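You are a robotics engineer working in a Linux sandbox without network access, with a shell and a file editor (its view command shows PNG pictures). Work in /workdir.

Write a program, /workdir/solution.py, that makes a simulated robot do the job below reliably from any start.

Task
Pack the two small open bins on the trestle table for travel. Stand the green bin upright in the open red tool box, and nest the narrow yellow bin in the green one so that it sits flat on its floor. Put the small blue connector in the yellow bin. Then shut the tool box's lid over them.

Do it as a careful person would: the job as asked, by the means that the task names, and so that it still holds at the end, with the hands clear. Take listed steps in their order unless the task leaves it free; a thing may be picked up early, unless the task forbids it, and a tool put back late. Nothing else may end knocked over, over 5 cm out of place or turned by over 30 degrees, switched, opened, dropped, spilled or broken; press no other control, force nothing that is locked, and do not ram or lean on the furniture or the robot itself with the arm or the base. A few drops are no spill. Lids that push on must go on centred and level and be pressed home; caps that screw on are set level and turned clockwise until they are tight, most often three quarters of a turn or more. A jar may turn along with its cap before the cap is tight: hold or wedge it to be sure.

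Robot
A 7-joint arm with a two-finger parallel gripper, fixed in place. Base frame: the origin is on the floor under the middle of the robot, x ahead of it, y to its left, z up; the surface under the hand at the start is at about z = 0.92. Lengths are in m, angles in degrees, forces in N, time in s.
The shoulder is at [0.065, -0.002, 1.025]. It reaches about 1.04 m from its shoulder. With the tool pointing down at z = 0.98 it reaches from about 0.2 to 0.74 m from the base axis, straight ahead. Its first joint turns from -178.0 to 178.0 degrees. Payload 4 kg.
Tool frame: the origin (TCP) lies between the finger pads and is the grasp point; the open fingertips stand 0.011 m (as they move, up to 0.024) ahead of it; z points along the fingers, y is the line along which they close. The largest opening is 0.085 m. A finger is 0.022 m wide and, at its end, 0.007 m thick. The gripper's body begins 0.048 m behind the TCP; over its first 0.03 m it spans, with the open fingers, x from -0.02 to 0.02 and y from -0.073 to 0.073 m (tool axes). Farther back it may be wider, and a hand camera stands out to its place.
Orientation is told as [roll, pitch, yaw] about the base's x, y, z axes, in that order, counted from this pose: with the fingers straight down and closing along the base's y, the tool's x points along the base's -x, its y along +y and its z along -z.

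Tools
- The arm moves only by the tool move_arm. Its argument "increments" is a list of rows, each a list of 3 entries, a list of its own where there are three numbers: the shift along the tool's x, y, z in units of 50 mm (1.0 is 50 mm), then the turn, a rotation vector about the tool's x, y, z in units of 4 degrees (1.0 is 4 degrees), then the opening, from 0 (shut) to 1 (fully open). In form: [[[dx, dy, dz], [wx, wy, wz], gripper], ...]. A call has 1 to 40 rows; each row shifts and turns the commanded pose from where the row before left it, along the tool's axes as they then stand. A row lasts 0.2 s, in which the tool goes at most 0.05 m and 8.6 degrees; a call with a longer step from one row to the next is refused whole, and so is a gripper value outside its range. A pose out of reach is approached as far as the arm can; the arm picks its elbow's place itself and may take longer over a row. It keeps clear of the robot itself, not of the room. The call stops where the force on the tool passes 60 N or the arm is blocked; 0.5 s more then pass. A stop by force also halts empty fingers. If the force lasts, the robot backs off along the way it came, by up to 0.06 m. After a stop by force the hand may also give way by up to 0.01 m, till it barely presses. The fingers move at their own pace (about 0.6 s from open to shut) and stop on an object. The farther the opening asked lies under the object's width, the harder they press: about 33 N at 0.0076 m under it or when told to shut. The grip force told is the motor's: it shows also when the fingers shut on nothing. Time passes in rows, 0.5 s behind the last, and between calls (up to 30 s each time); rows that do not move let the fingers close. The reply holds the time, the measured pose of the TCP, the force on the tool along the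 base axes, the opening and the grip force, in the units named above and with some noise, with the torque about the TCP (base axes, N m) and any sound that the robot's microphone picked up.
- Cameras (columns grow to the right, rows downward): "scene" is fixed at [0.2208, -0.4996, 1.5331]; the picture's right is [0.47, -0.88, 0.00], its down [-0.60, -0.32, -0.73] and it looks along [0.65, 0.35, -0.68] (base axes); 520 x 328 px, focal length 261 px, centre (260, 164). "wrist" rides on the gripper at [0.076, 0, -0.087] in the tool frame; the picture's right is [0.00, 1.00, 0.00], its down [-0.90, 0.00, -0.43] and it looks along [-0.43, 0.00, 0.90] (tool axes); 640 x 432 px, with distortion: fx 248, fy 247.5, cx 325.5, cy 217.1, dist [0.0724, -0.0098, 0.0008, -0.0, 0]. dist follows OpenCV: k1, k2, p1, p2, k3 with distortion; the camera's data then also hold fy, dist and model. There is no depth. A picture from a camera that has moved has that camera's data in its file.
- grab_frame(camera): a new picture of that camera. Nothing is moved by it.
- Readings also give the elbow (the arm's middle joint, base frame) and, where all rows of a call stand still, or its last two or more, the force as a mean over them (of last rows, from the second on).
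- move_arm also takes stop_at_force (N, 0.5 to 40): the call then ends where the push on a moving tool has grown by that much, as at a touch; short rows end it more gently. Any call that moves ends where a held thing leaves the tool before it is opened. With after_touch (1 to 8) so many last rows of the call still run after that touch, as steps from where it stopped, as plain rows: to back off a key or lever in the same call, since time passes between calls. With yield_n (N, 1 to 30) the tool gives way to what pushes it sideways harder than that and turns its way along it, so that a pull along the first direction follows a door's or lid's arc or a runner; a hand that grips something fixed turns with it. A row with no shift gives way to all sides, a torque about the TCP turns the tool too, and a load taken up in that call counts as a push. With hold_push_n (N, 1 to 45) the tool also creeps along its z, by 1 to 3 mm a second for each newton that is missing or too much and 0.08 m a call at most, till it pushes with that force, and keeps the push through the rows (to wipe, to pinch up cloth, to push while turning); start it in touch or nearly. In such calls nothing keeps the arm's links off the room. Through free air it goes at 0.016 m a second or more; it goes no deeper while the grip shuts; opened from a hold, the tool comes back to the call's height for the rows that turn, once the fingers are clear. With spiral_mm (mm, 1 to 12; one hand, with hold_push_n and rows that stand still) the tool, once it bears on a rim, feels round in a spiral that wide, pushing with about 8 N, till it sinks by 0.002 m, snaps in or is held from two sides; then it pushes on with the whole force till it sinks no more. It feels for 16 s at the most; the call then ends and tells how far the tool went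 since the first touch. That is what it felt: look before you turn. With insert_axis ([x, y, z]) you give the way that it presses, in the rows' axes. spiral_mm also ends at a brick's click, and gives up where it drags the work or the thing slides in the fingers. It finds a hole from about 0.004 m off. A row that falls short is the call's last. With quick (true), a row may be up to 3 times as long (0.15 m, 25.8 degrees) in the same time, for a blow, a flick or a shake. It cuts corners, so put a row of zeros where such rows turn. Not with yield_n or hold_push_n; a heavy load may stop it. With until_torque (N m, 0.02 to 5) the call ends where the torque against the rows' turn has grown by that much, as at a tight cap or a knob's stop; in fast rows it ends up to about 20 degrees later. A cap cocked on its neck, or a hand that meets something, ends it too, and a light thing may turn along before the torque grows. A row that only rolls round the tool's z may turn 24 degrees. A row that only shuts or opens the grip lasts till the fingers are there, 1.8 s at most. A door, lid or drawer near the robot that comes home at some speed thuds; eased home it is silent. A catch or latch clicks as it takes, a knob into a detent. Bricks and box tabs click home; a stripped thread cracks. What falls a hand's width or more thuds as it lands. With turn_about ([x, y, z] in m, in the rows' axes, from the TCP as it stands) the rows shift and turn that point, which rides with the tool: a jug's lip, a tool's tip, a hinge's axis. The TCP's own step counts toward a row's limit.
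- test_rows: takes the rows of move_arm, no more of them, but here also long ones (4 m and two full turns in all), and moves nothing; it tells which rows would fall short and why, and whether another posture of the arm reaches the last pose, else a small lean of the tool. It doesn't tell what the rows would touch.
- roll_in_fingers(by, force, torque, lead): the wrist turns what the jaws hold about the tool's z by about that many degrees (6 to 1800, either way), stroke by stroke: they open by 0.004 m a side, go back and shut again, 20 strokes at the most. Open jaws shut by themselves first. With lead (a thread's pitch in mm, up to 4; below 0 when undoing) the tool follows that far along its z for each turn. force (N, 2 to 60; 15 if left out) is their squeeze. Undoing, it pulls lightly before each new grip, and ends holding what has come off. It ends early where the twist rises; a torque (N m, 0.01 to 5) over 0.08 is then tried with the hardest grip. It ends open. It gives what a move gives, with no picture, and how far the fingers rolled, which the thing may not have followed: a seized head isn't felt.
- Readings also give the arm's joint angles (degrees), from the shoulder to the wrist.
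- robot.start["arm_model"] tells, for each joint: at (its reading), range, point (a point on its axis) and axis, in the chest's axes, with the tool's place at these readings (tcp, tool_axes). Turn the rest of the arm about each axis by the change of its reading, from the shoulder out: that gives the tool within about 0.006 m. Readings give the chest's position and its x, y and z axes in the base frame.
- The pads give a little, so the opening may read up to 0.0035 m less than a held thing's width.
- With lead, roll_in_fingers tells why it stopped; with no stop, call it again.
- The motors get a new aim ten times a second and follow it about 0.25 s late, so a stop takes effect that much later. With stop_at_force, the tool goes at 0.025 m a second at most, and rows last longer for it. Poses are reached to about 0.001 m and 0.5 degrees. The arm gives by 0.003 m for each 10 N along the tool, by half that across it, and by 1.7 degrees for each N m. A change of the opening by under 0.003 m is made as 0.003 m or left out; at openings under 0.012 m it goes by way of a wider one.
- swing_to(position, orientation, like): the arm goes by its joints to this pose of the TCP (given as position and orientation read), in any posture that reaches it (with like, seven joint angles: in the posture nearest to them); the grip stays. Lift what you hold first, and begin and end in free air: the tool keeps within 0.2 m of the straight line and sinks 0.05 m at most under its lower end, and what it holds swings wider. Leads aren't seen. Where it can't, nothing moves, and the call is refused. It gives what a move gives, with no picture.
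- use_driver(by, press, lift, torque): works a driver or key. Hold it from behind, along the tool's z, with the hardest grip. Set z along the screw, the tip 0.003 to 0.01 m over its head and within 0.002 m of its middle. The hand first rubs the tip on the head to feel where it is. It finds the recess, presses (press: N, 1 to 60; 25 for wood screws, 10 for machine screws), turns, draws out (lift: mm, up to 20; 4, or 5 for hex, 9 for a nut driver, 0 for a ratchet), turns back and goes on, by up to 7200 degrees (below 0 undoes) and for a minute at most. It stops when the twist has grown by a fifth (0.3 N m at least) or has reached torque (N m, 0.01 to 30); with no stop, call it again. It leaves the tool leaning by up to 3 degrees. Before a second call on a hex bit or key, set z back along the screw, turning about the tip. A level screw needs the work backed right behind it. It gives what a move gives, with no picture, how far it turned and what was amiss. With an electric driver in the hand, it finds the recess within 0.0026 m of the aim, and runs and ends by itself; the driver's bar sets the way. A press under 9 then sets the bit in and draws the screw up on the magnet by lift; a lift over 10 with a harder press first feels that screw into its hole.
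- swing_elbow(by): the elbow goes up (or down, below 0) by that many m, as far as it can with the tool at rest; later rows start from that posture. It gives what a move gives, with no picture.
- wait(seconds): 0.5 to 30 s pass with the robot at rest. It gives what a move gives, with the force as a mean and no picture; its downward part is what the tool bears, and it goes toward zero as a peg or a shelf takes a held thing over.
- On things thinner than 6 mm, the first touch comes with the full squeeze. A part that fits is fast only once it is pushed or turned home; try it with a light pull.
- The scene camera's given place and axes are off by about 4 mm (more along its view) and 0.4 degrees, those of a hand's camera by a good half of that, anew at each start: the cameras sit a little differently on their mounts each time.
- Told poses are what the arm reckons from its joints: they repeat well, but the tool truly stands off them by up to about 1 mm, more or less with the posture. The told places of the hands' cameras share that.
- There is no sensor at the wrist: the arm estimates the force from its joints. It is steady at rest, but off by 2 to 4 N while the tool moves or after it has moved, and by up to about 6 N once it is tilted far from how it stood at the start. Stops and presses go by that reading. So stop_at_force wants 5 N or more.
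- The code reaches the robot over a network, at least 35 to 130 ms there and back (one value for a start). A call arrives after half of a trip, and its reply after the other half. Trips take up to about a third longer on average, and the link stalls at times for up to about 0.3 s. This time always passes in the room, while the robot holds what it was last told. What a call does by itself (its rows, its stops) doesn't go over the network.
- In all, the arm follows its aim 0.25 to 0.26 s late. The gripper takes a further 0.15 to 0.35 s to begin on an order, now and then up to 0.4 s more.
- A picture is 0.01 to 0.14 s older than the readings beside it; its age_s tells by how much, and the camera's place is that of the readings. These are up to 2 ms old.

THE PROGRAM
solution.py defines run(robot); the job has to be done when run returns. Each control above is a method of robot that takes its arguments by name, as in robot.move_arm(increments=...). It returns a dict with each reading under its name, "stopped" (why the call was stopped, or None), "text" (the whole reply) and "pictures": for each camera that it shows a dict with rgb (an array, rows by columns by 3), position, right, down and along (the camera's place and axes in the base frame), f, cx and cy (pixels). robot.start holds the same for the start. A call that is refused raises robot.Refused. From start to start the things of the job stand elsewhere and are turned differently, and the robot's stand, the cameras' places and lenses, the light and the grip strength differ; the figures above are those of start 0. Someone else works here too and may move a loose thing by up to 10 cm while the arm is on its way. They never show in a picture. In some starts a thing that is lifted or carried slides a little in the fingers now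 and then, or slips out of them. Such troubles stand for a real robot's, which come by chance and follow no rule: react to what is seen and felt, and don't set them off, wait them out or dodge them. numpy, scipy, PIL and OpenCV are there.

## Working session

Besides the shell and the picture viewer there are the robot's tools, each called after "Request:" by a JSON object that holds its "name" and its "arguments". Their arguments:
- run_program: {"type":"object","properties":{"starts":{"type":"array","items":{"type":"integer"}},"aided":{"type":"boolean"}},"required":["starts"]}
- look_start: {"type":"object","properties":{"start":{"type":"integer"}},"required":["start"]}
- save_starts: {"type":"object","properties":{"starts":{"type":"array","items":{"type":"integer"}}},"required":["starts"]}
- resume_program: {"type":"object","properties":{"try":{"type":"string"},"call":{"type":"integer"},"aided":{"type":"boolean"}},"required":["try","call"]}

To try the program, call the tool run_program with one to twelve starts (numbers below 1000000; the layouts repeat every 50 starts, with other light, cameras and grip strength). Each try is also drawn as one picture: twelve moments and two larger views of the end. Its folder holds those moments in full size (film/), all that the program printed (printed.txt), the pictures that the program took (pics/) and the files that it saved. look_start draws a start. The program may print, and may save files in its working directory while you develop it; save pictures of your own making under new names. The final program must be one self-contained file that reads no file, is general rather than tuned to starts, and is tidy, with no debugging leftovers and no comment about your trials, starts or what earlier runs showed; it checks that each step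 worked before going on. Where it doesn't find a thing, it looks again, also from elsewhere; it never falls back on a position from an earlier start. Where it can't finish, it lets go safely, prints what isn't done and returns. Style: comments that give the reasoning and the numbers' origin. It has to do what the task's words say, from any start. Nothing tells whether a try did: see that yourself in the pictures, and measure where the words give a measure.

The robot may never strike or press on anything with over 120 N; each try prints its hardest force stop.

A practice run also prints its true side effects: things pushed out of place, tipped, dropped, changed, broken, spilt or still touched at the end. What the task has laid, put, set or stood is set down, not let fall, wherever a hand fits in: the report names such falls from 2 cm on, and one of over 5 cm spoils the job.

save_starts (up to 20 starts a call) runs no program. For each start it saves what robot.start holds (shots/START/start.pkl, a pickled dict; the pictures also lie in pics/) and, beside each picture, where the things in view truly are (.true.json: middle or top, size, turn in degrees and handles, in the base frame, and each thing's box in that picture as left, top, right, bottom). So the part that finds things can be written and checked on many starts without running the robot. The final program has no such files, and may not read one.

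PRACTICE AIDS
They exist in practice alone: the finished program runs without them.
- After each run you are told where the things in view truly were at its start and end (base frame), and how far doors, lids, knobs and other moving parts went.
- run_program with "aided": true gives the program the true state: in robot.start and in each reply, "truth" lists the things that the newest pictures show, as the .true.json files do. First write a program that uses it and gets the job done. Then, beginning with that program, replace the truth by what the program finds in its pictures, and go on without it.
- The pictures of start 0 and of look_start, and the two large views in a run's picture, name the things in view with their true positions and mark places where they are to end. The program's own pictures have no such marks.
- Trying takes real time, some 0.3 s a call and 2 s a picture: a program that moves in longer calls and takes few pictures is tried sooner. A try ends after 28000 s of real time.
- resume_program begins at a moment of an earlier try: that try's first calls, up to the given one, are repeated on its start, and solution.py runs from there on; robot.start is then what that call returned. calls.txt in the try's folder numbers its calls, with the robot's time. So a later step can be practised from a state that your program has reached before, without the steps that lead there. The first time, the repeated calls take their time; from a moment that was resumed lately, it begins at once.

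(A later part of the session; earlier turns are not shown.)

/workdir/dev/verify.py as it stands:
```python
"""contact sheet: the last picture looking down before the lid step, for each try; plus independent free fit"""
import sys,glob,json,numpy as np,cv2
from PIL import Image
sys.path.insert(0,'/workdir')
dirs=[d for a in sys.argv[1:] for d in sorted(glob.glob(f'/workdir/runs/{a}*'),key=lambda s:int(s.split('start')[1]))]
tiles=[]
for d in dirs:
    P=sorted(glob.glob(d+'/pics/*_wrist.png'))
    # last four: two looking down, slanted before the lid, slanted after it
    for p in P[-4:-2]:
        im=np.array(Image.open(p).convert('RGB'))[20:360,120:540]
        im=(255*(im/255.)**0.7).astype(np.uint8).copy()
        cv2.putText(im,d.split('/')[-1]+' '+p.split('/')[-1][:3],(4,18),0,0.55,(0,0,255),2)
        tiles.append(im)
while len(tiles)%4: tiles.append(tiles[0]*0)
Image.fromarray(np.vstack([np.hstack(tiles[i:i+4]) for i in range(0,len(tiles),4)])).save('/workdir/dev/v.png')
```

View /workdir/dev/v.png

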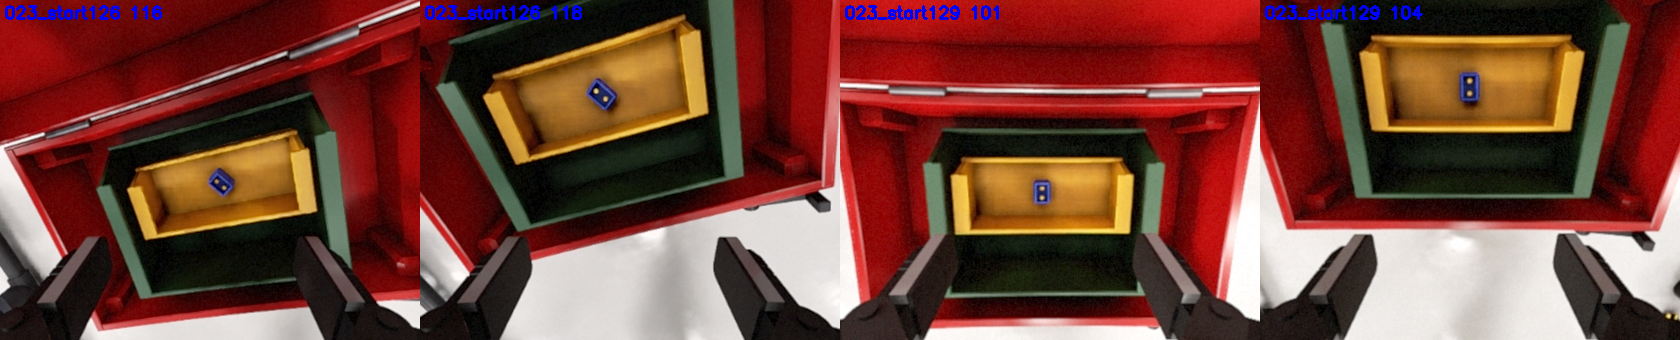

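Request:
{"name": "run_program", "arguments": {"starts": [30,31,32,33,34,35,36,37,38,39,40,41]}}

```text
start 30: the program ran to its end; ended at 228 s after 101 calls; force stops 0; side effects: none; picture: runs/024_start30/film.png
truly, at the start (base frame, m): parts bin middle [0.357, 0.028, 0.96], turned -127.0 degrees; red tool box inside top [0.68, -0.1, 0.927], turned -90.0 degrees; parts bin middle [0.417, -0.213, 0.947], turned 178.0 degrees; battery connector middle [0.506, -0.074, 0.932], turned 95.0 degrees; red tool box lid middle [0.828, -0.1, 1.105], turned to 100.0 degrees (shut 0.0, open 100.0); red tool box latch middle [0.57, -0.235, 0.994], turned to 80.0 degrees (shut 0.0, open 80.0); hexacopter fourth motor middle [0.274, 0.261, 1.044], turned to 0.0 degrees (shut 0.0, open 360.0); hexacopter fifth motor middle [0.629, 0.152, 1.039], turned to 0.0 degrees (shut 0.0, open 360.0); red tool box middle [0.67, -0.1, 0.964], turned -90.0 degrees; far right folding arm middle [0.606, 0.213, 1.195], turned to -0.0 degrees (shut 0.0, open 72.0); right folding arm middle [0.331, 0.305, 1.193], turned to -0.0 degrees (shut 0.0, open 70.0); battery lead middle [0.321, -0.369, 0.93], turned -90.0 degrees; satellite antenna middle [0.44, -0.4, 0.949], turned -90.0 degrees
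truly, at the end (base frame, m): red tool box lid middle [0.678, -0.1, 1.036], turned to -0.0 degrees (shut 0.0, open 100.0); red tool box latch middle [0.57, -0.235, 0.994], turned to 80.0 degrees (shut 0.0, open 80.0); satellite antenna middle [0.44, -0.4, 0.949], turned -90.0 degrees; battery lead middle [0.321, -0.369, 0.93], turned -90.0 degrees; red tool box middle [0.67, -0.1, 0.964], turned -90.0 degrees; hexacopter fifth motor middle [0.629, 0.152, 1.039], turned to 0.0 degrees (shut 0.0, open 360.0); far right folding arm middle [0.606, 0.213, 1.195], turned to -0.0 degrees (shut 0.0, open 72.0); hexacopter fourth motor middle [0.274, 0.261, 1.044], turned to 0.0 degrees (shut 0.0, open 360.0); right folding arm middle [0.331, 0.305, 1.193], turned to -0.0 degrees (shut 0.0, open 70.0)
truly, parts that move: red tool box lid turns from 0 (shut) to 100 (open) degrees: 100 at the start, -0 to 100 on the way, -0 at the end; red tool box latch turns from 0 (shut) to 80 (open) degrees: 80 at the start, 80 to 80 on the way, 80 at the end; hexacopter fourth motor turns from 0 (shut) to 360 (open) degrees: 0 at the start, 0 to 0 on the way, 0 at the end; hexacopter fifth motor turns from 0 (shut) to 360 (open) degrees: 0 at the start, 0 to 0 on the way, 0 at the end; far right folding arm turns from 0 (shut) to 72 (open) degrees: -0 at the start, -0 to -0 on the way, -0 at the end; right folding arm turns from 0 (shut) to 70 (open) degrees: -0 at the start, -0 to -0 on the way, -0 at the end; far left folding arm turns from 0 (shut) to 64 (open) degrees: -0 at the start, -0 to -0 on the way, -0 at the end; hexacopter sixth motor turns from 0 (shut) to 360 (open) degrees: 0 at the start, 0 to 0 on the way, 0 at the end
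Trying again: the held thing left the tool.
Done.

start 31: the program ran to its end; ended at 218 s after 96 calls; force stops 0; side effects: none; picture: runs/024_start31/film.png
truly, at the start (base frame, m): parts bin middle [0.457, -0.179, 0.96], turned -89.0 degrees; red tool box inside top [0.68, -0.1, 0.927], turned -90.0 degrees; parts bin middle [0.292, -0.156, 0.947], turned 84.0 degrees; battery connector middle [0.512, -0.454, 0.932], turned 89.0 degrees; red tool box lid middle [0.828, -0.1, 1.105], turned to 100.0 degrees (shut 0.0, open 100.0); hexacopter fifth motor middle [0.629, 0.152, 1.039], turned to 0.0 degrees (shut 0.0, open 360.0); far right folding arm middle [0.606, 0.213, 1.195], turned to -0.0 degrees (shut 0.0, open 72.0); right folding arm middle [0.331, 0.305, 1.193], turned to -0.0 degrees (shut 0.0, open 70.0); red tool box middle [0.67, -0.1, 0.964], turned -90.0 degrees; red tool box latch middle [0.57, -0.235, 0.994], turned to 80.0 degrees (shut 0.0, open 80.0); hexacopter middle [0.57, 0.46, 1.257], turned -90.0 degrees; wrapped flight battery middle [0.387, 0.44, 1.265], turned -90.0 degrees; far left folding arm middle [0.832, 0.338, 1.205], turned to -0.0 degrees (shut 0.0, open 64.0)
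truly, at the end (base frame, m): red tool box lid middle [0.678, -0.1, 1.036], turned to -0.0 degrees (shut 0.0, open 100.0); red tool box latch middle [0.57, -0.235, 0.994], turned to 80.0 degrees (shut 0.0, open 80.0); satellite antenna middle [0.44, -0.4, 0.949], turned -90.0 degrees; battery lead middle [0.321, -0.369, 0.93], turned -90.0 degrees; red tool box middle [0.67, -0.1, 0.964], turned -90.0 degrees; hexacopter fifth motor middle [0.629, 0.152, 1.039], turned to 0.0 degrees (shut 0.0, open 360.0); far right folding arm middle [0.606, 0.213, 1.195], turned to -0.0 degrees (shut 0.0, open 72.0); hexacopter fourth motor middle [0.274, 0.261, 1.044], turned to 0.0 degrees (shut 0.0, open 360.0)
truly, parts that move: red tool box lid turns from 0 (shut) to 100 (open) degrees: 100 at the start, -0 to 100 on the way, -0 at the end; hexacopter fifth motor turns from 0 (shut) to 360 (open) degrees: 0 at the start, 0 to 0 on the way, 0 at the end; far right folding arm turns from 0 (shut) to 72 (open) degrees: -0 at the start, -0 to -0 on the way, -0 at the end; right folding arm turns from 0 (shut) to 70 (open) degrees: -0 at the start, -0 to -0 on the way, -0 at the end; red tool box latch turns from 0 (shut) to 80 (open) degrees: 80 at the start, 80 to 80 on the way, 80 at the end; far left folding arm turns from 0 (shut) to 64 (open) degrees: -0 at the start, -0 to -0 on the way, -0 at the end; hexacopter fourth motor turns from 0 (shut) to 360 (open) degrees: 0 at the start, 0 to 0 on the way, 0 at the end; flat blue case latch turns from 0 (shut) to 80 (open) degrees: -0 at the start, -0 to -0 on the way, -0 at the end
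Done.

start 32: the program ran to its end; ended at 205 s after 96 calls; force stops 0; side effects: none; picture: runs/024_start32/film.png
truly, at the start (base frame, m): parts bin middle [0.405, 0.089, 0.96], turned -9.0 degrees; red tool box inside top [0.73, -0.05, 0.927], turned -90.0 degrees; parts bin middle [0.453, -0.177, 0.947], turned 64.0 degrees; battery connector middle [0.581, -0.222, 0.932], turned -88.0 degrees; red tool box lid middle [0.878, -0.05, 1.105], turned to 100.0 degrees (shut 0.0, open 100.0); red tool box latch middle [0.62, -0.185, 0.994], turned to 80.0 degrees (shut 0.0, open 80.0); battery lead middle [0.371, -0.319, 0.93], turned -90.0 degrees; hexacopter fourth motor middle [0.324, 0.311, 1.044], turned to 0.0 degrees (shut 0.0, open 360.0); satellite antenna middle [0.49, -0.35, 0.949], turned -90.0 degrees; right folding arm middle [0.381, 0.355, 1.193], turned to -0.0 degrees (shut 0.0, open 70.0); hexacopter fifth motor middle [0.679, 0.202, 1.039], turned to 0.0 degrees (shut 0.0, open 360.0); red tool box middle [0.72, -0.05, 0.964], turned -90.0 degrees; far right folding arm middle [0.656, 0.263, 1.195], turned to -0.0 degrees (shut 0.0, open 72.0)
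truly, at the end (base frame, m): red tool box lid middle [0.728, -0.05, 1.036], turned to -0.0 degrees (shut 0.0, open 100.0); red tool box latch middle [0.62, -0.185, 0.994], turned to 80.0 degrees (shut 0.0, open 80.0); satellite antenna middle [0.49, -0.35, 0.949], turned -90.0 degrees; battery lead middle [0.371, -0.319, 0.93], turned -90.0 degrees; red tool box middle [0.72, -0.05, 0.964], turned -90.0 degrees; hexacopter fifth motor middle [0.679, 0.202, 1.039], turned to 0.0 degrees (shut 0.0, open 360.0); far right folding arm middle [0.656, 0.263, 1.195], turned to -0.0 degrees (shut 0.0, open 72.0); hexacopter fourth motor middle [0.324, 0.311, 1.044], turned to 0.0 degrees (shut 0.0, open 360.0)
truly, parts that move: red tool box lid turns from 0 (shut) to 100 (open) degrees: 100 at the start, -0 to 100 on the way, -0 at the end; red tool box latch turns from 0 (shut) to 80 (open) degrees: 80 at the start, 80 to 80 on the way, 80 at the end; hexacopter fourth motor turns from 0 (shut) to 360 (open) degrees: 0 at the start, 0 to 0 on the way, 0 at the end; right folding arm turns from 0 (shut) to 70 (open) degrees: -0 at the start, -0 to -0 on the way, -0 at the end; hexacopter fifth motor turns from 0 (shut) to 360 (open) degrees: 0 at the start, 0 to 0 on the way, 0 at the end; far right folding arm turns from 0 (shut) to 72 (open) degrees: -0 at the start, -0 to -0 on the way, -0 at the end; far left folding arm turns from 0 (shut) to 64 (open) degrees: -0 at the start, -0 to -0 on the way, -0 at the end; flat blue case latch turns from 0 (shut) to 80 (open) degrees: -0 at the start, -0 to -0 on the way, -0 at the end
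Done.

start 33: the program ran to its end; ended at 188 s after 96 calls; force stops 0; side effects: none; picture: runs/024_start33/film.png
truly, at the start (base frame, m): parts bin middle [0.383, 0.05, 0.96], turned -167.0 degrees; red tool box inside top [0.68, -0.05, 0.927], turned -90.0 degrees; parts bin middle [0.505, -0.166, 0.947], turned 95.0 degrees; battery connector middle [0.503, -0.369, 0.932], turned 107.0 degrees; red tool box lid middle [0.828, -0.05, 1.105], turned to 100.0 degrees (shut 0.0, open 100.0); red tool box latch middle [0.57, -0.185, 0.994], turned to 80.0 degrees (shut 0.0, open 80.0); battery lead middle [0.321, -0.319, 0.93], turned -90.0 degrees; satellite antenna middle [0.44, -0.35, 0.949], turned -90.0 degrees; red tool box middle [0.67, -0.05, 0.964], turned -90.0 degrees; hexacopter fifth motor middle [0.629, 0.202, 1.039], turned to 0.0 degrees (shut 0.0, open 360.0); hexacopter fourth motor middle [0.274, 0.311, 1.044], turned to 0.0 degrees (shut 0.0, open 360.0); right folding arm middle [0.331, 0.355, 1.193], turned to -0.0 degrees (shut 0.0, open 70.0)
truly, at the end (base frame, m): red tool box lid middle [0.678, -0.05, 1.036], turned to -0.0 degrees (shut 0.0, open 100.0); red tool box latch middle [0.57, -0.185, 0.994], turned to 80.0 degrees (shut 0.0, open 80.0); satellite antenna middle [0.44, -0.35, 0.949], turned -90.0 degrees; battery lead middle [0.321, -0.319, 0.93], turned -90.0 degrees; red tool box middle [0.67, -0.05, 0.964], turned -90.0 degrees; hexacopter fifth motor middle [0.629, 0.202, 1.039], turned to 0.0 degrees (shut 0.0, open 360.0); far right folding arm middle [0.606, 0.263, 1.195], turned to -0.0 degrees (shut 0.0, open 72.0); hexacopter fourth motor middle [0.274, 0.311, 1.044], turned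 to 0.0 degrees (shut 0.0, open 360.0)
truly, parts that move: red tool box lid turns from 0 (shut) to 100 (open) degrees: 100 at the start, -0 to 100 on the way, -0 at the end; red tool box latch turns from 0 (shut) to 80 (open) degrees: 80 at the start, 80 to 80 on the way, 80 at the end; hexacopter fifth motor turns from 0 (shut) to 360 (open) degrees: 0 at the start, 0 to 0 on the way, 0 at the end; hexacopter fourth motor turns from 0 (shut) to 360 (open) degrees: 0 at the start, 0 to 0 on the way, 0 at the end; right folding arm turns from 0 (shut) to 70 (open) degrees: -0 at the start, -0 to -0 on the way, -0 at the end; far right folding arm turns from 0 (shut) to 72 (open) degrees: -0 at the start, -0 to -0 on the way, -0 at the end; flat blue case latch turns from 0 (shut) to 80 (open) degrees: -0 at the start, -0 to -0 on the way, -0 at the end; far left folding arm turns from 0 (shut) to 64 (open) degrees: -0 at the start, -0 to -0 on the way, -0 at the end
Done.

start 34: the program ran to its end; ended at 280 s after 141 calls; force stops 0; side effects: none; picture: runs/024_start34/film.png
truly, at the start (base frame, m): parts bin middle [0.377, 0.121, 0.96], turned -172.0 degrees; red tool box inside top [0.68, -0.05, 0.927], turned -90.0 degrees; parts bin middle [0.353, -0.206, 0.947], turned 14.0 degrees; battery connector middle [0.601, -0.37, 0.932], turned 25.0 degrees; red tool box lid middle [0.828, -0.05, 1.105], turned to 100.0 degrees (shut 0.0, open 100.0); red tool box latch middle [0.57, -0.185, 0.994], turned to 80.0 degrees (shut 0.0, open 80.0); battery lead middle [0.321, -0.319, 0.93], turned -90.0 degrees; satellite antenna middle [0.44, -0.35, 0.949], turned -90.0 degrees; red tool box middle [0.67, -0.05, 0.964], turned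 -90.0 degrees; hexacopter fifth motor middle [0.629, 0.202, 1.039], turned to 0.0 degrees (shut 0.0, open 360.0); hexacopter fourth motor middle [0.274, 0.311, 1.044], turned to 0.0 degrees (shut 0.0, open 360.0); far right folding arm middle [0.606, 0.263, 1.195], turned to -0.0 degrees (shut 0.0, open 72.0); right folding arm middle [0.331, 0.355, 1.193], turned to -0.0 degrees (shut 0.0, open 70.0)
truly, at the end (base frame, m): red tool box lid middle [0.678, -0.05, 1.036], turned to -0.0 degrees (shut 0.0, open 100.0); red tool box latch middle [0.57, -0.185, 0.994], turned to 80.0 degrees (shut 0.0, open 80.0); satellite antenna middle [0.44, -0.35, 0.949], turned -90.0 degrees; battery lead middle [0.321, -0.319, 0.93], turned -90.0 degrees; red tool box middle [0.67, -0.05, 0.964], turned -90.0 degrees; hexacopter fifth motor middle [0.629, 0.202, 1.039], turned to 0.0 degrees (shut 0.0, open 360.0); far right folding arm middle [0.606, 0.263, 1.195], turned to -0.0 degrees (shut 0.0, open 72.0); hexacopter fourth motor middle [0.274, 0.311, 1.044], turned to 0.0 degrees (shut 0.0, open 360.0)
truly, parts that move: red tool box lid turns from 0 (shut) to 100 (open) degrees: 100 at the start, -0 to 100 on the way, -0 at the end; red tool box latch turns from 0 (shut) to 80 (open) degrees: 80 at the start, 80 to 80 on the way, 80 at the end; hexacopter fifth motor turns from 0 (shut) to 360 (open) degrees: 0 at the start, 0 to 0 on the way, 0 at the end; hexacopter fourth motor turns from 0 (shut) to 360 (open) degrees: 0 at the start, 0 to 0 on the way, 0 at the end; far right folding arm turns from 0 (shut) to 72 (open) degrees: -0 at the start, -0 to -0 on the way, -0 at the end; right folding arm turns from 0 (shut) to 70 (open) degrees: -0 at the start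, -0 to -0 on the way, -0 at the end; far left folding arm turns from 0 (shut) to 64 (open) degrees: -0 at the start, -0 to -0 on the way, -0 at the end; hexacopter sixth motor turns from 0 (shut) to 360 (open) degrees: 0 at the start, 0 to 0 on the way, 0 at the end
Trying again: the held thing left the tool.
Trying again: the held thing left the tool.
Done.

start 35: the program ran to its end; ended at 323 s after 166 calls; force stops 0; side effects: none; picture: runs/024_start35/film.png
truly, at the start (base frame, m): parts bin middle [0.396, 0.09, 0.96], turned -116.0 degrees; red tool box inside top [0.68, 0.0, 0.927], turned -90.0 degrees; parts bin middle [0.453, -0.134, 0.947], turned -80.0 degrees; battery connector middle [0.719, -0.238, 0.932], turned 80.0 degrees; red tool box lid middle [0.828, 0.0, 1.105], turned to 100.0 degrees (shut 0.0, open 100.0); red tool box latch middle [0.57, -0.135, 0.994], turned to 80.0 degrees (shut 0.0, open 80.0); battery lead middle [0.321, -0.269, 0.93], turned -90.0 degrees; satellite antenna middle [0.44, -0.3, 0.949], turned -90.0 degrees; red tool box middle [0.67, 0.0, 0.964], turned -90.0 degrees; hexacopter fourth motor middle [0.274, 0.361, 1.044], turned to 0.0 degrees (shut 0.0, open 360.0); far right folding arm middle [0.606, 0.313, 1.195], turned to -0.0 degrees (shut 0.0, open 72.0); right folding arm middle [0.331, 0.405, 1.193], turned to -0.0 degrees (shut 0.0, open 70.0)
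truly, at the end (base frame, m): red tool box lid middle [0.678, 0.0, 1.036], turned to -0.0 degrees (shut 0.0, open 100.0); red tool box latch middle [0.57, -0.135, 0.994], turned to 80.0 degrees (shut 0.0, open 80.0); satellite antenna middle [0.44, -0.3, 0.949], turned -90.0 degrees; battery lead middle [0.321, -0.269, 0.93], turned -90.0 degrees; red tool box middle [0.67, 0.0, 0.964], turned -90.0 degrees; hexacopter fifth motor middle [0.629, 0.252, 1.039], turned to 0.0 degrees (shut 0.0, open 360.0); far right folding arm middle [0.606, 0.313, 1.195], turned to -0.0 degrees (shut 0.0, open 72.0); hexacopter fourth motor middle [0.274, 0.361, 1.044], turned to 0.0 degrees (shut 0.0, open 360.0)
truly, parts that move: red tool box lid turns from 0 (shut) to 100 (open) degrees: 100 at the start, -0 to 100 on the way, -0 at the end; red tool box latch turns from 0 (shut) to 80 (open) degrees: 80 at the start, 80 to 80 on the way, 80 at the end; hexacopter fourth motor turns from 0 (shut) to 360 (open) degrees: 0 at the start, 0 to 0 on the way, 0 at the end; far right folding arm turns from 0 (shut) to 72 (open) degrees: -0 at the start, -0 to -0 on the way, -0 at the end; right folding arm turns from 0 (shut) to 70 (open) degrees: -0 at the start, -0 to -0 on the way, -0 at the end; hexacopter fifth motor turns from 0 (shut) to 360 (open) degrees: 0 at the start, 0 to 0 on the way, 0 at the end; flat blue case latch turns from 0 (shut) to 80 (open) degrees: -0 at the start, -0 to -0 on the way, -0 at the end; far left folding arm turns from 0 (shut) to 64 (open) degrees: -0 at the start, -0 to -0 on the way, -0 at the end
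Trying again: the held thing left the tool.
Trying again: the yellow bin doesn't follow the hand.
Trying again: the held thing left the tool.
Trying again: the held thing left the tool.
Done.

start 36: the program ran to its end; ended at 273 s after 137 calls; force stops 0; side effects: none; picture: runs/024_start36/film.png
truly, at the start (base frame, m): parts bin middle [0.394, 0.03, 0.96], turned -94.0 degrees; red tool box inside top [0.68, -0.05, 0.927], turned -90.0 degrees; parts bin middle [0.35, -0.174, 0.947], turned -21.0 degrees; battery connector middle [0.662, -0.235, 0.932], turned -168.0 degrees; red tool box lid middle [0.828, -0.05, 1.105], turned to 100.0 degrees (shut 0.0, open 100.0); red tool box latch middle [0.57, -0.185, 0.994], turned to 80.0 degrees (shut 0.0, open 80.0); battery lead middle [0.321, -0.319, 0.93], turned -90.0 degrees; red tool box middle [0.67, -0.05, 0.964], turned -90.0 degrees; satellite antenna middle [0.44, -0.35, 0.949], turned -90.0 degrees; hexacopter fifth motor middle [0.629, 0.202, 1.039], turned to 0.0 degrees (shut 0.0, open 360.0)
truly, at the end (base frame, m): red tool box lid middle [0.678, -0.05, 1.036], turned to -0.0 degrees (shut 0.0, open 100.0); red tool box latch middle [0.57, -0.185, 0.994], turned to 80.0 degrees (shut 0.0, open 80.0); satellite antenna middle [0.44, -0.35, 0.949], turned -90.0 degrees; battery lead middle [0.321, -0.319, 0.93], turned -90.0 degrees; red tool box middle [0.67, -0.05, 0.964], turned -90.0 degrees; hexacopter fifth motor middle [0.629, 0.202, 1.039], turned to 0.0 degrees (shut 0.0, open 360.0); far right folding arm middle [0.606, 0.263, 1.195], turned to -0.0 degrees (shut 0.0, open 72.0)
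truly, parts that move: red tool box lid turns from 0 (shut) to 100 (open) degrees: 100 at the start, -0 to 100 on the way, -0 at the end; red tool box latch turns from 0 (shut) to 80 (open) degrees: 80 at the start, 80 to 80 on the way, 80 at the end; hexacopter fifth motor turns from 0 (shut) to 360 (open) degrees: 0 at the start, 0 to 0 on the way, 0 at the end; far right folding arm turns from 0 (shut) to 72 (open) degrees: -0 at the start, -0 to -0 on the way, -0 at the end; hexacopter fourth motor turns from 0 (shut) to 360 (open) degrees: 0 at the start, 0 to 0 on the way, 0 at the end; right folding arm turns from 0 (shut) to 70 (open) degrees: -0 at the start, -0 to -0 on the way, -0 at the end; flat blue case latch turns from 0 (shut) to 80 (open) degrees: -0 at the start, -0 to -0 on the way, -0 at the end; far left folding arm turns from 0 (shut) to 64 (open) degrees: -0 at the start, -0 to -0 on the way, -0 at the end
Trying again: the yellow bin couldn't be measured in the fingers.
Done.

start 37: the program ran to its end; ended at 191 s after 94 calls; force stops 0; side effects: none; picture: runs/024_start37/film.png
truly, at the start (base frame, m): parts bin middle [0.4, 0.101, 0.96], turned -101.0 degrees; red tool box inside top [0.68, -0.05, 0.927], turned -90.0 degrees; parts bin middle [0.43, -0.172, 0.947], turned -63.0 degrees; battery connector middle [0.502, -0.326, 0.932], turned -3.0 degrees; red tool box lid middle [0.828, -0.05, 1.105], turned to 100.0 degrees (shut 0.0, open 100.0); red tool box latch middle [0.57, -0.185, 0.994], turned to 80.0 degrees (shut 0.0, open 80.0); battery lead middle [0.321, -0.319, 0.93], turned -90.0 degrees; red tool box middle [0.67, -0.05, 0.964], turned -90.0 degrees; satellite antenna middle [0.44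, -0.35, 0.949], turned -90.0 degrees; hexacopter fifth motor middle [0.629, 0.202, 1.039], turned to 0.0 degrees (shut 0.0, open 360.0); far right folding arm middle [0.606, 0.263, 1.195], turned to -0.0 degrees (shut 0.0, open 72.0)
truly, at the end (base frame, m): red tool box lid middle [0.678, -0.05, 1.036], turned to -0.0 degrees (shut 0.0, open 100.0); red tool box latch middle [0.57, -0.185, 0.994], turned to 80.0 degrees (shut 0.0, open 80.0); satellite antenna middle [0.44, -0.35, 0.949], turned -90.0 degrees; battery lead middle [0.321, -0.319, 0.93], turned -90.0 degrees; red tool box middle [0.67, -0.05, 0.964], turned -90.0 degrees; hexacopter fifth motor middle [0.629, 0.202, 1.039], turned to 0.0 degrees (shut 0.0, open 360.0); far right folding arm middle [0.606, 0.263, 1.195], turned to -0.0 degrees (shut 0.0, open 72.0); right folding arm middle [0.331, 0.355, 1.193], turned to -0.0 degrees (shut 0.0, open 70.0)
truly, parts that move: red tool box lid turns from 0 (shut) to 100 (open) degrees: 100 at the start, -0 to 100 on the way, -0 at the end; red tool box latch turns from 0 (shut) to 80 (open) degrees: 80 at the start, 80 to 80 on the way, 80 at the end; hexacopter fifth motor turns from 0 (shut) to 360 (open) degrees: 0 at the start, 0 to 0 on the way, 0 at the end; far right folding arm turns from 0 (shut) to 72 (open) degrees: -0 at the start, -0 to -0 on the way, -0 at the end; hexacopter fourth motor turns from 0 (shut) to 360 (open) degrees: 0 at the start, 0 to 0 on the way, 0 at the end; right folding arm turns from 0 (shut) to 70 (open) degrees: -0 at the start, -0 to -0 on the way, -0 at the end; flat blue case latch turns from 0 (shut) to 80 (open) degrees: -0 at the start, -0 to -0 on the way, -0 at the end; hexacopter sixth motor turns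 from 0 (shut) to 360 (open) degrees: 0 at the start, 0 to 0 on the way, 0 at the end
Done.

start 38: the program ran to its end; ended at 201 s after 97 calls; force stops 0; side effects: none; picture: runs/024_start38/film.png
truly, at the start (base frame, m): parts bin middle [0.366, 0.145, 0.96], turned 83.0 degrees; red tool box inside top [0.68, 0.0, 0.927], turned -90.0 degrees; parts bin middle [0.357, -0.09, 0.947], turned -163.0 degrees; battery connector middle [0.556, -0.348, 0.932], turned -94.0 degrees; red tool box lid middle [0.828, 0.0, 1.105], turned to 100.0 degrees (shut 0.0, open 100.0); red tool box latch middle [0.57, -0.135, 0.994], turned to 80.0 degrees (shut 0.0, open 80.0); battery lead middle [0.321, -0.269, 0.93], turned -90.0 degrees; satellite antenna middle [0.44, -0.3, 0.949], turned -90.0 degrees; red tool box middle [0.67, 0.0, 0.964], turned -90.0 degrees; hexacopter fifth motor middle [0.629, 0.252, 1.039], turned to 0.0 degrees (shut 0.0, open 360.0); hexacopter fourth motor middle [0.274, 0.361, 1.044], turned to 0.0 degrees (shut 0.0, open 360.0); far right folding arm middle [0.606, 0.313, 1.195], turned to -0.0 degrees (shut 0.0, open 72.0); right folding arm middle [0.331, 0.405, 1.193], turned to -0.0 degrees (shut 0.0, open 70.0)
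truly, at the end (base frame, m): red tool box lid middle [0.678, 0.0, 1.036], turned to -0.0 degrees (shut 0.0, open 100.0); red tool box latch middle [0.57, -0.135, 0.994], turned to 80.0 degrees (shut 0.0, open 80.0); satellite antenna middle [0.44, -0.3, 0.949], turned -90.0 degrees; battery lead middle [0.321, -0.269, 0.93], turned -90.0 degrees; red tool box middle [0.67, 0.0, 0.964], turned -90.0 degrees; hexacopter fifth motor middle [0.629, 0.252, 1.039], turned to 0.0 degrees (shut 0.0, open 360.0); far right folding arm middle [0.606, 0.313, 1.195], turned to -0.0 degrees (shut 0.0, open 72.0); hexacopter fourth motor middle [0.274, 0.361, 1.044], turned to 0.0 degrees (shut 0.0, open 360.0)
truly, parts that move: red tool box lid turns from 0 (shut) to 100 (open) degrees: 100 at the start, -0 to 100 on the way, -0 at the end; red tool box latch turns from 0 (shut) to 80 (open) degrees: 80 at the start, 80 to 80 on the way, 80 at the end; hexacopter fifth motor turns from 0 (shut) to 360 (open) degrees: 0 at the start, 0 to 0 on the way, 0 at the end; hexacopter fourth motor turns from 0 (shut) to 360 (open) degrees: 0 at the start, 0 to 0 on the way, 0 at the end; far right folding arm turns from 0 (shut) to 72 (open) degrees: -0 at the start, -0 to -0 on the way, -0 at the end; right folding arm turns from 0 (shut) to 70 (open) degrees: -0 at the start, -0 to -0 on the way, -0 at the end; flat blue case latch turns from 0 (shut) to 80 (open) degrees: -0 at the start, -0 to -0 on the way, -0 at the end; far left folding arm turns from 0 (shut) to 64 (open) degrees: -0 at the start, -0 to -0 on the way, -0 at the end
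Done.

start 39: the program ran to its end; ended at 200 s after 90 calls; force stops 0; side effects: none; picture: runs/024_start39/film.png
truly, at the start (base frame, m): parts bin middle [0.36, 0.158, 0.96], turned 14.0 degrees; red tool box inside top [0.68, 0.0, 0.927], turned -90.0 degrees; parts bin middle [0.329, -0.02, 0.947], turned 163.0 degrees; battery connector middle [0.551, -0.214, 0.932], turned -85.0 degrees; red tool box lid middle [0.828, 0.0, 1.105], turned to 100.0 degrees (shut 0.0, open 100.0); red tool box latch middle [0.57, -0.135, 0.994], turned to 80.0 degrees (shut 0.0, open 80.0); battery lead middle [0.321, -0.269, 0.93], turned -90.0 degrees; red tool box middle [0.67, 0.0, 0.964], turned -90.0 degrees; satellite antenna middle [0.44, -0.3, 0.949], turned -90.0 degrees; hexacopter fifth motor middle [0.629, 0.252, 1.039], turned to 0.0 degrees (shut 0.0, open 360.0); hexacopter fourth motor middle [0.274, 0.361, 1.044], turned to 0.0 degrees (shut 0.0, open 360.0); far right folding arm middle [0.606, 0.313, 1.195], turned to -0.0 degrees (shut 0.0, open 72.0); right folding arm middle [0.331, 0.405, 1.193], turned to -0.0 degrees (shut 0.0, open 70.0)
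truly, at the end (base frame, m): red tool box lid middle [0.678, 0.0, 1.036], turned to -0.0 degrees (shut 0.0, open 100.0); red tool box latch middle [0.57, -0.135, 0.994], turned to 80.0 degrees (shut 0.0, open 80.0); satellite antenna middle [0.44, -0.3, 0.949], turned -90.0 degrees; battery lead middle [0.321, -0.269, 0.93], turned -90.0 degrees; red tool box middle [0.67, 0.0, 0.964], turned -90.0 degrees; hexacopter fifth motor middle [0.629, 0.252, 1.039], turned to 0.0 degrees (shut 0.0, open 360.0); far right folding arm middle [0.606, 0.313, 1.195], turned to -0.0 degrees (shut 0.0, open 72.0)
truly, parts that move: red tool box lid turns from 0 (shut) to 100 (open) degrees: 100 at the start, -0 to 100 on the way, -0 at the end; red tool box latch turns from 0 (shut) to 80 (open) degrees: 80 at the start, 80 to 80 on the way, 80 at the end; hexacopter fifth motor turns from 0 (shut) to 360 (open) degrees: 0 at the start, 0 to 0 on the way, 0 at the end; hexacopter fourth motor turns from 0 (shut) to 360 (open) degrees: 0 at the start, 0 to 0 on the way, 0 at the end; far right folding arm turns from 0 (shut) to 72 (open) degrees: -0 at the start, -0 to -0 on the way, -0 at the end; right folding arm turns from 0 (shut) to 70 (open) degrees: -0 at the start, -0 to -0 on the way, -0 at the end; near folding arm turns from 0 (shut) to 74 (open) degrees: -0 at the start, -0 to -0 on the way, -0 at the end; far left folding arm turns from 0 (shut) to 64 (open) degrees: -0 at the start, -0 to -0 on the way, -0 at the end
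Done.

start 40: the program ran to its end; ended at 193 s after 97 calls; force stops 0; side effects: none; picture: runs/024_start40/film.png
truly, at the start (base frame, m): parts bin middle [0.362, 0.127, 0.96], turned 33.0 degrees; red tool box inside top [0.68, 0.0, 0.927], turned -90.0 degrees; parts bin middle [0.357, -0.074, 0.947], turned 20.0 degrees; battery connector middle [0.533, 0.027, 0.932], turned -55.0 degrees; red tool box lid middle [0.828, 0.0, 1.105], turned to 100.0 degrees (shut 0.0, open 100.0); red tool box latch middle [0.57, -0.135, 0.994], turned to 80.0 degrees (shut 0.0, open 80.0); battery lead middle [0.321, -0.269, 0.93], turned -90.0 degrees; red tool box middle [0.67, 0.0, 0.964], turned -90.0 degrees; satellite antenna middle [0.44, -0.3, 0.949], turned -90.0 degrees; hexacopter fifth motor middle [0.629, 0.252, 1.039], turned to 0.0 degrees (shut 0.0, open 360.0); hexacopter fourth motor middle [0.274, 0.361, 1.044], turned to 0.0 degrees (shut 0.0, open 360.0); far right folding arm middle [0.606, 0.313, 1.195], turned to -0.0 degrees (shut 0.0, open 72.0); right folding arm middle [0.331, 0.405, 1.193], turned to -0.0 degrees (shut 0.0, open 70.0)
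truly, at the end (base frame, m): red tool box lid middle [0.678, 0.0, 1.036], turned to -0.0 degrees (shut 0.0, open 100.0); red tool box latch middle [0.57, -0.135, 0.994], turned to 80.0 degrees (shut 0.0, open 80.0); satellite antenna middle [0.44, -0.3, 0.949], turned -90.0 degrees; battery lead middle [0.321, -0.269, 0.93], turned -90.0 degrees; red tool box middle [0.67, 0.0, 0.964], turned -90.0 degrees; hexacopter fifth motor middle [0.629, 0.252, 1.039], turned to 0.0 degrees (shut 0.0, open 360.0); far right folding arm middle [0.606, 0.313, 1.195], turned to -0.0 degrees (shut 0.0, open 72.0); hexacopter fourth motor middle [0.274, 0.361, 1.044], turned to 0.0 degrees (shut 0.0, open 360.0)
truly, parts that move: red tool box lid turns from 0 (shut) to 100 (open) degrees: 100 at the start, -0 to 100 on the way, -0 at the end; red tool box latch turns from 0 (shut) to 80 (open) degrees: 80 at the start, 80 to 80 on the way, 80 at the end; hexacopter fifth motor turns from 0 (shut) to 360 (open) degrees: 0 at the start, 0 to 0 on the way, 0 at the end; hexacopter fourth motor turns from 0 (shut) to 360 (open) degrees: 0 at the start, 0 to 0 on the way, 0 at the end; far right folding arm turns from 0 (shut) to 72 (open) degrees: -0 at the start, -0 to -0 on the way, -0 at the end; right folding arm turns from 0 (shut) to 70 (open) degrees: -0 at the start, -0 to -0 on the way, -0 at the end; far left folding arm turns from 0 (shut) to 64 (open) degrees: -0 at the start, -0 to -0 on the way, -0 at the end; flat blue case latch turns from 0 (shut) to 80 (open) degrees: -0 at the start, -0 to -0 on the way, -0 at the end
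Done.

start 41: the program ran to its end; ended at 185 s after 96 calls; force stops 0; side effects: none; picture: runs/024_start41/film.png
truly, at the start (base frame, m): parts bin middle [0.405, 0.09, 0.96], turned 80.0 degrees; red tool box inside top [0.68, -0.05, 0.927], turned -90.0 degrees; parts bin middle [0.388, -0.163, 0.947], turned 157.0 degrees; battery connector middle [0.478, -0.067, 0.932], turned -98.0 degrees; red tool box lid middle [0.828, -0.05, 1.105], turned to 100.0 degrees (shut 0.0, open 100.0); red tool box latch middle [0.57, -0.185, 0.994], turned to 80.0 degrees (shut 0.0, open 80.0); hexacopter fifth motor middle [0.629, 0.202, 1.039], turned to 0.0 degrees (shut 0.0, open 360.0); red tool box middle [0.67, -0.05, 0.964], turned -90.0 degrees; hexacopter fourth motor middle [0.274, 0.311, 1.044], turned to 0.0 degrees (shut 0.0, open 360.0); battery lead middle [0.321, -0.319, 0.93], turned -90.0 degrees; satellite antenna middle [0.44, -0.35, 0.949], turned -90.0 degrees; far right folding arm middle [0.606, 0.263, 1.195], turned to -0.0 degrees (shut 0.0, open 72.0); right folding arm middle [0.331, 0.355, 1.193], turned to -0.0 degrees (shut 0.0, open 70.0)
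truly, at the end (base frame, m): red tool box lid middle [0.678, -0.05, 1.036], turned to -0.0 degrees (shut 0.0, open 100.0); red tool box latch middle [0.57, -0.185, 0.994], turned to 80.0 degrees (shut 0.0, open 80.0); satellite antenna middle [0.44, -0.35, 0.949], turned -90.0 degrees; battery lead middle [0.321, -0.319, 0.93], turned -90.0 degrees; red tool box middle [0.67, -0.05, 0.964], turned -90.0 degrees; hexacopter fifth motor middle [0.629, 0.202, 1.039], turned to 0.0 degrees (shut 0.0, open 360.0); far right folding arm middle [0.606, 0.263, 1.195], turned to -0.0 degrees (shut 0.0, open 72.0)
truly, parts that move: red tool box lid turns from 0 (shut) to 100 (open) degrees: 100 at the start, -0 to 100 on the way, -0 at the end; red tool box latch turns from 0 (shut) to 80 (open) degrees: 80 at the start, 80 to 80 on the way, 80 at the end; hexacopter fifth motor turns from 0 (shut) to 360 (open) degrees: 0 at the start, 0 to 0 on the way, 0 at the end; hexacopter fourth motor turns from 0 (shut) to 360 (open) degrees: 0 at the start, 0 to 0 on the way, 0 at the end; far right folding arm turns from 0 (shut) to 72 (open) degrees: -0 at the start, -0 to -0 on the way, -0 at the end; right folding arm turns from 0 (shut) to 70 (open) degrees: -0 at the start, -0 to -0 on the way, -0 at the end; flat blue case latch turns from 0 (shut) to 80 (open) degrees: -0 at the start, -0 to -0 on the way, -0 at the end; far left folding arm turns from 0 (shut) to 64 (open) degrees: -0 at the start, -0 to -0 on the way, -0 at the end
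Done.
```

```bash
cd /workdir/dev && python verify.py 024_start30 024_start31 024_start32 024_start33 024_start34 024_start35 && cp v.png v1.png && python verify.py 024_start36 024_start37 024_start38 024_start39 024_start40 024_start41 && cp v.png v2.png
```

```text
(no output)
```

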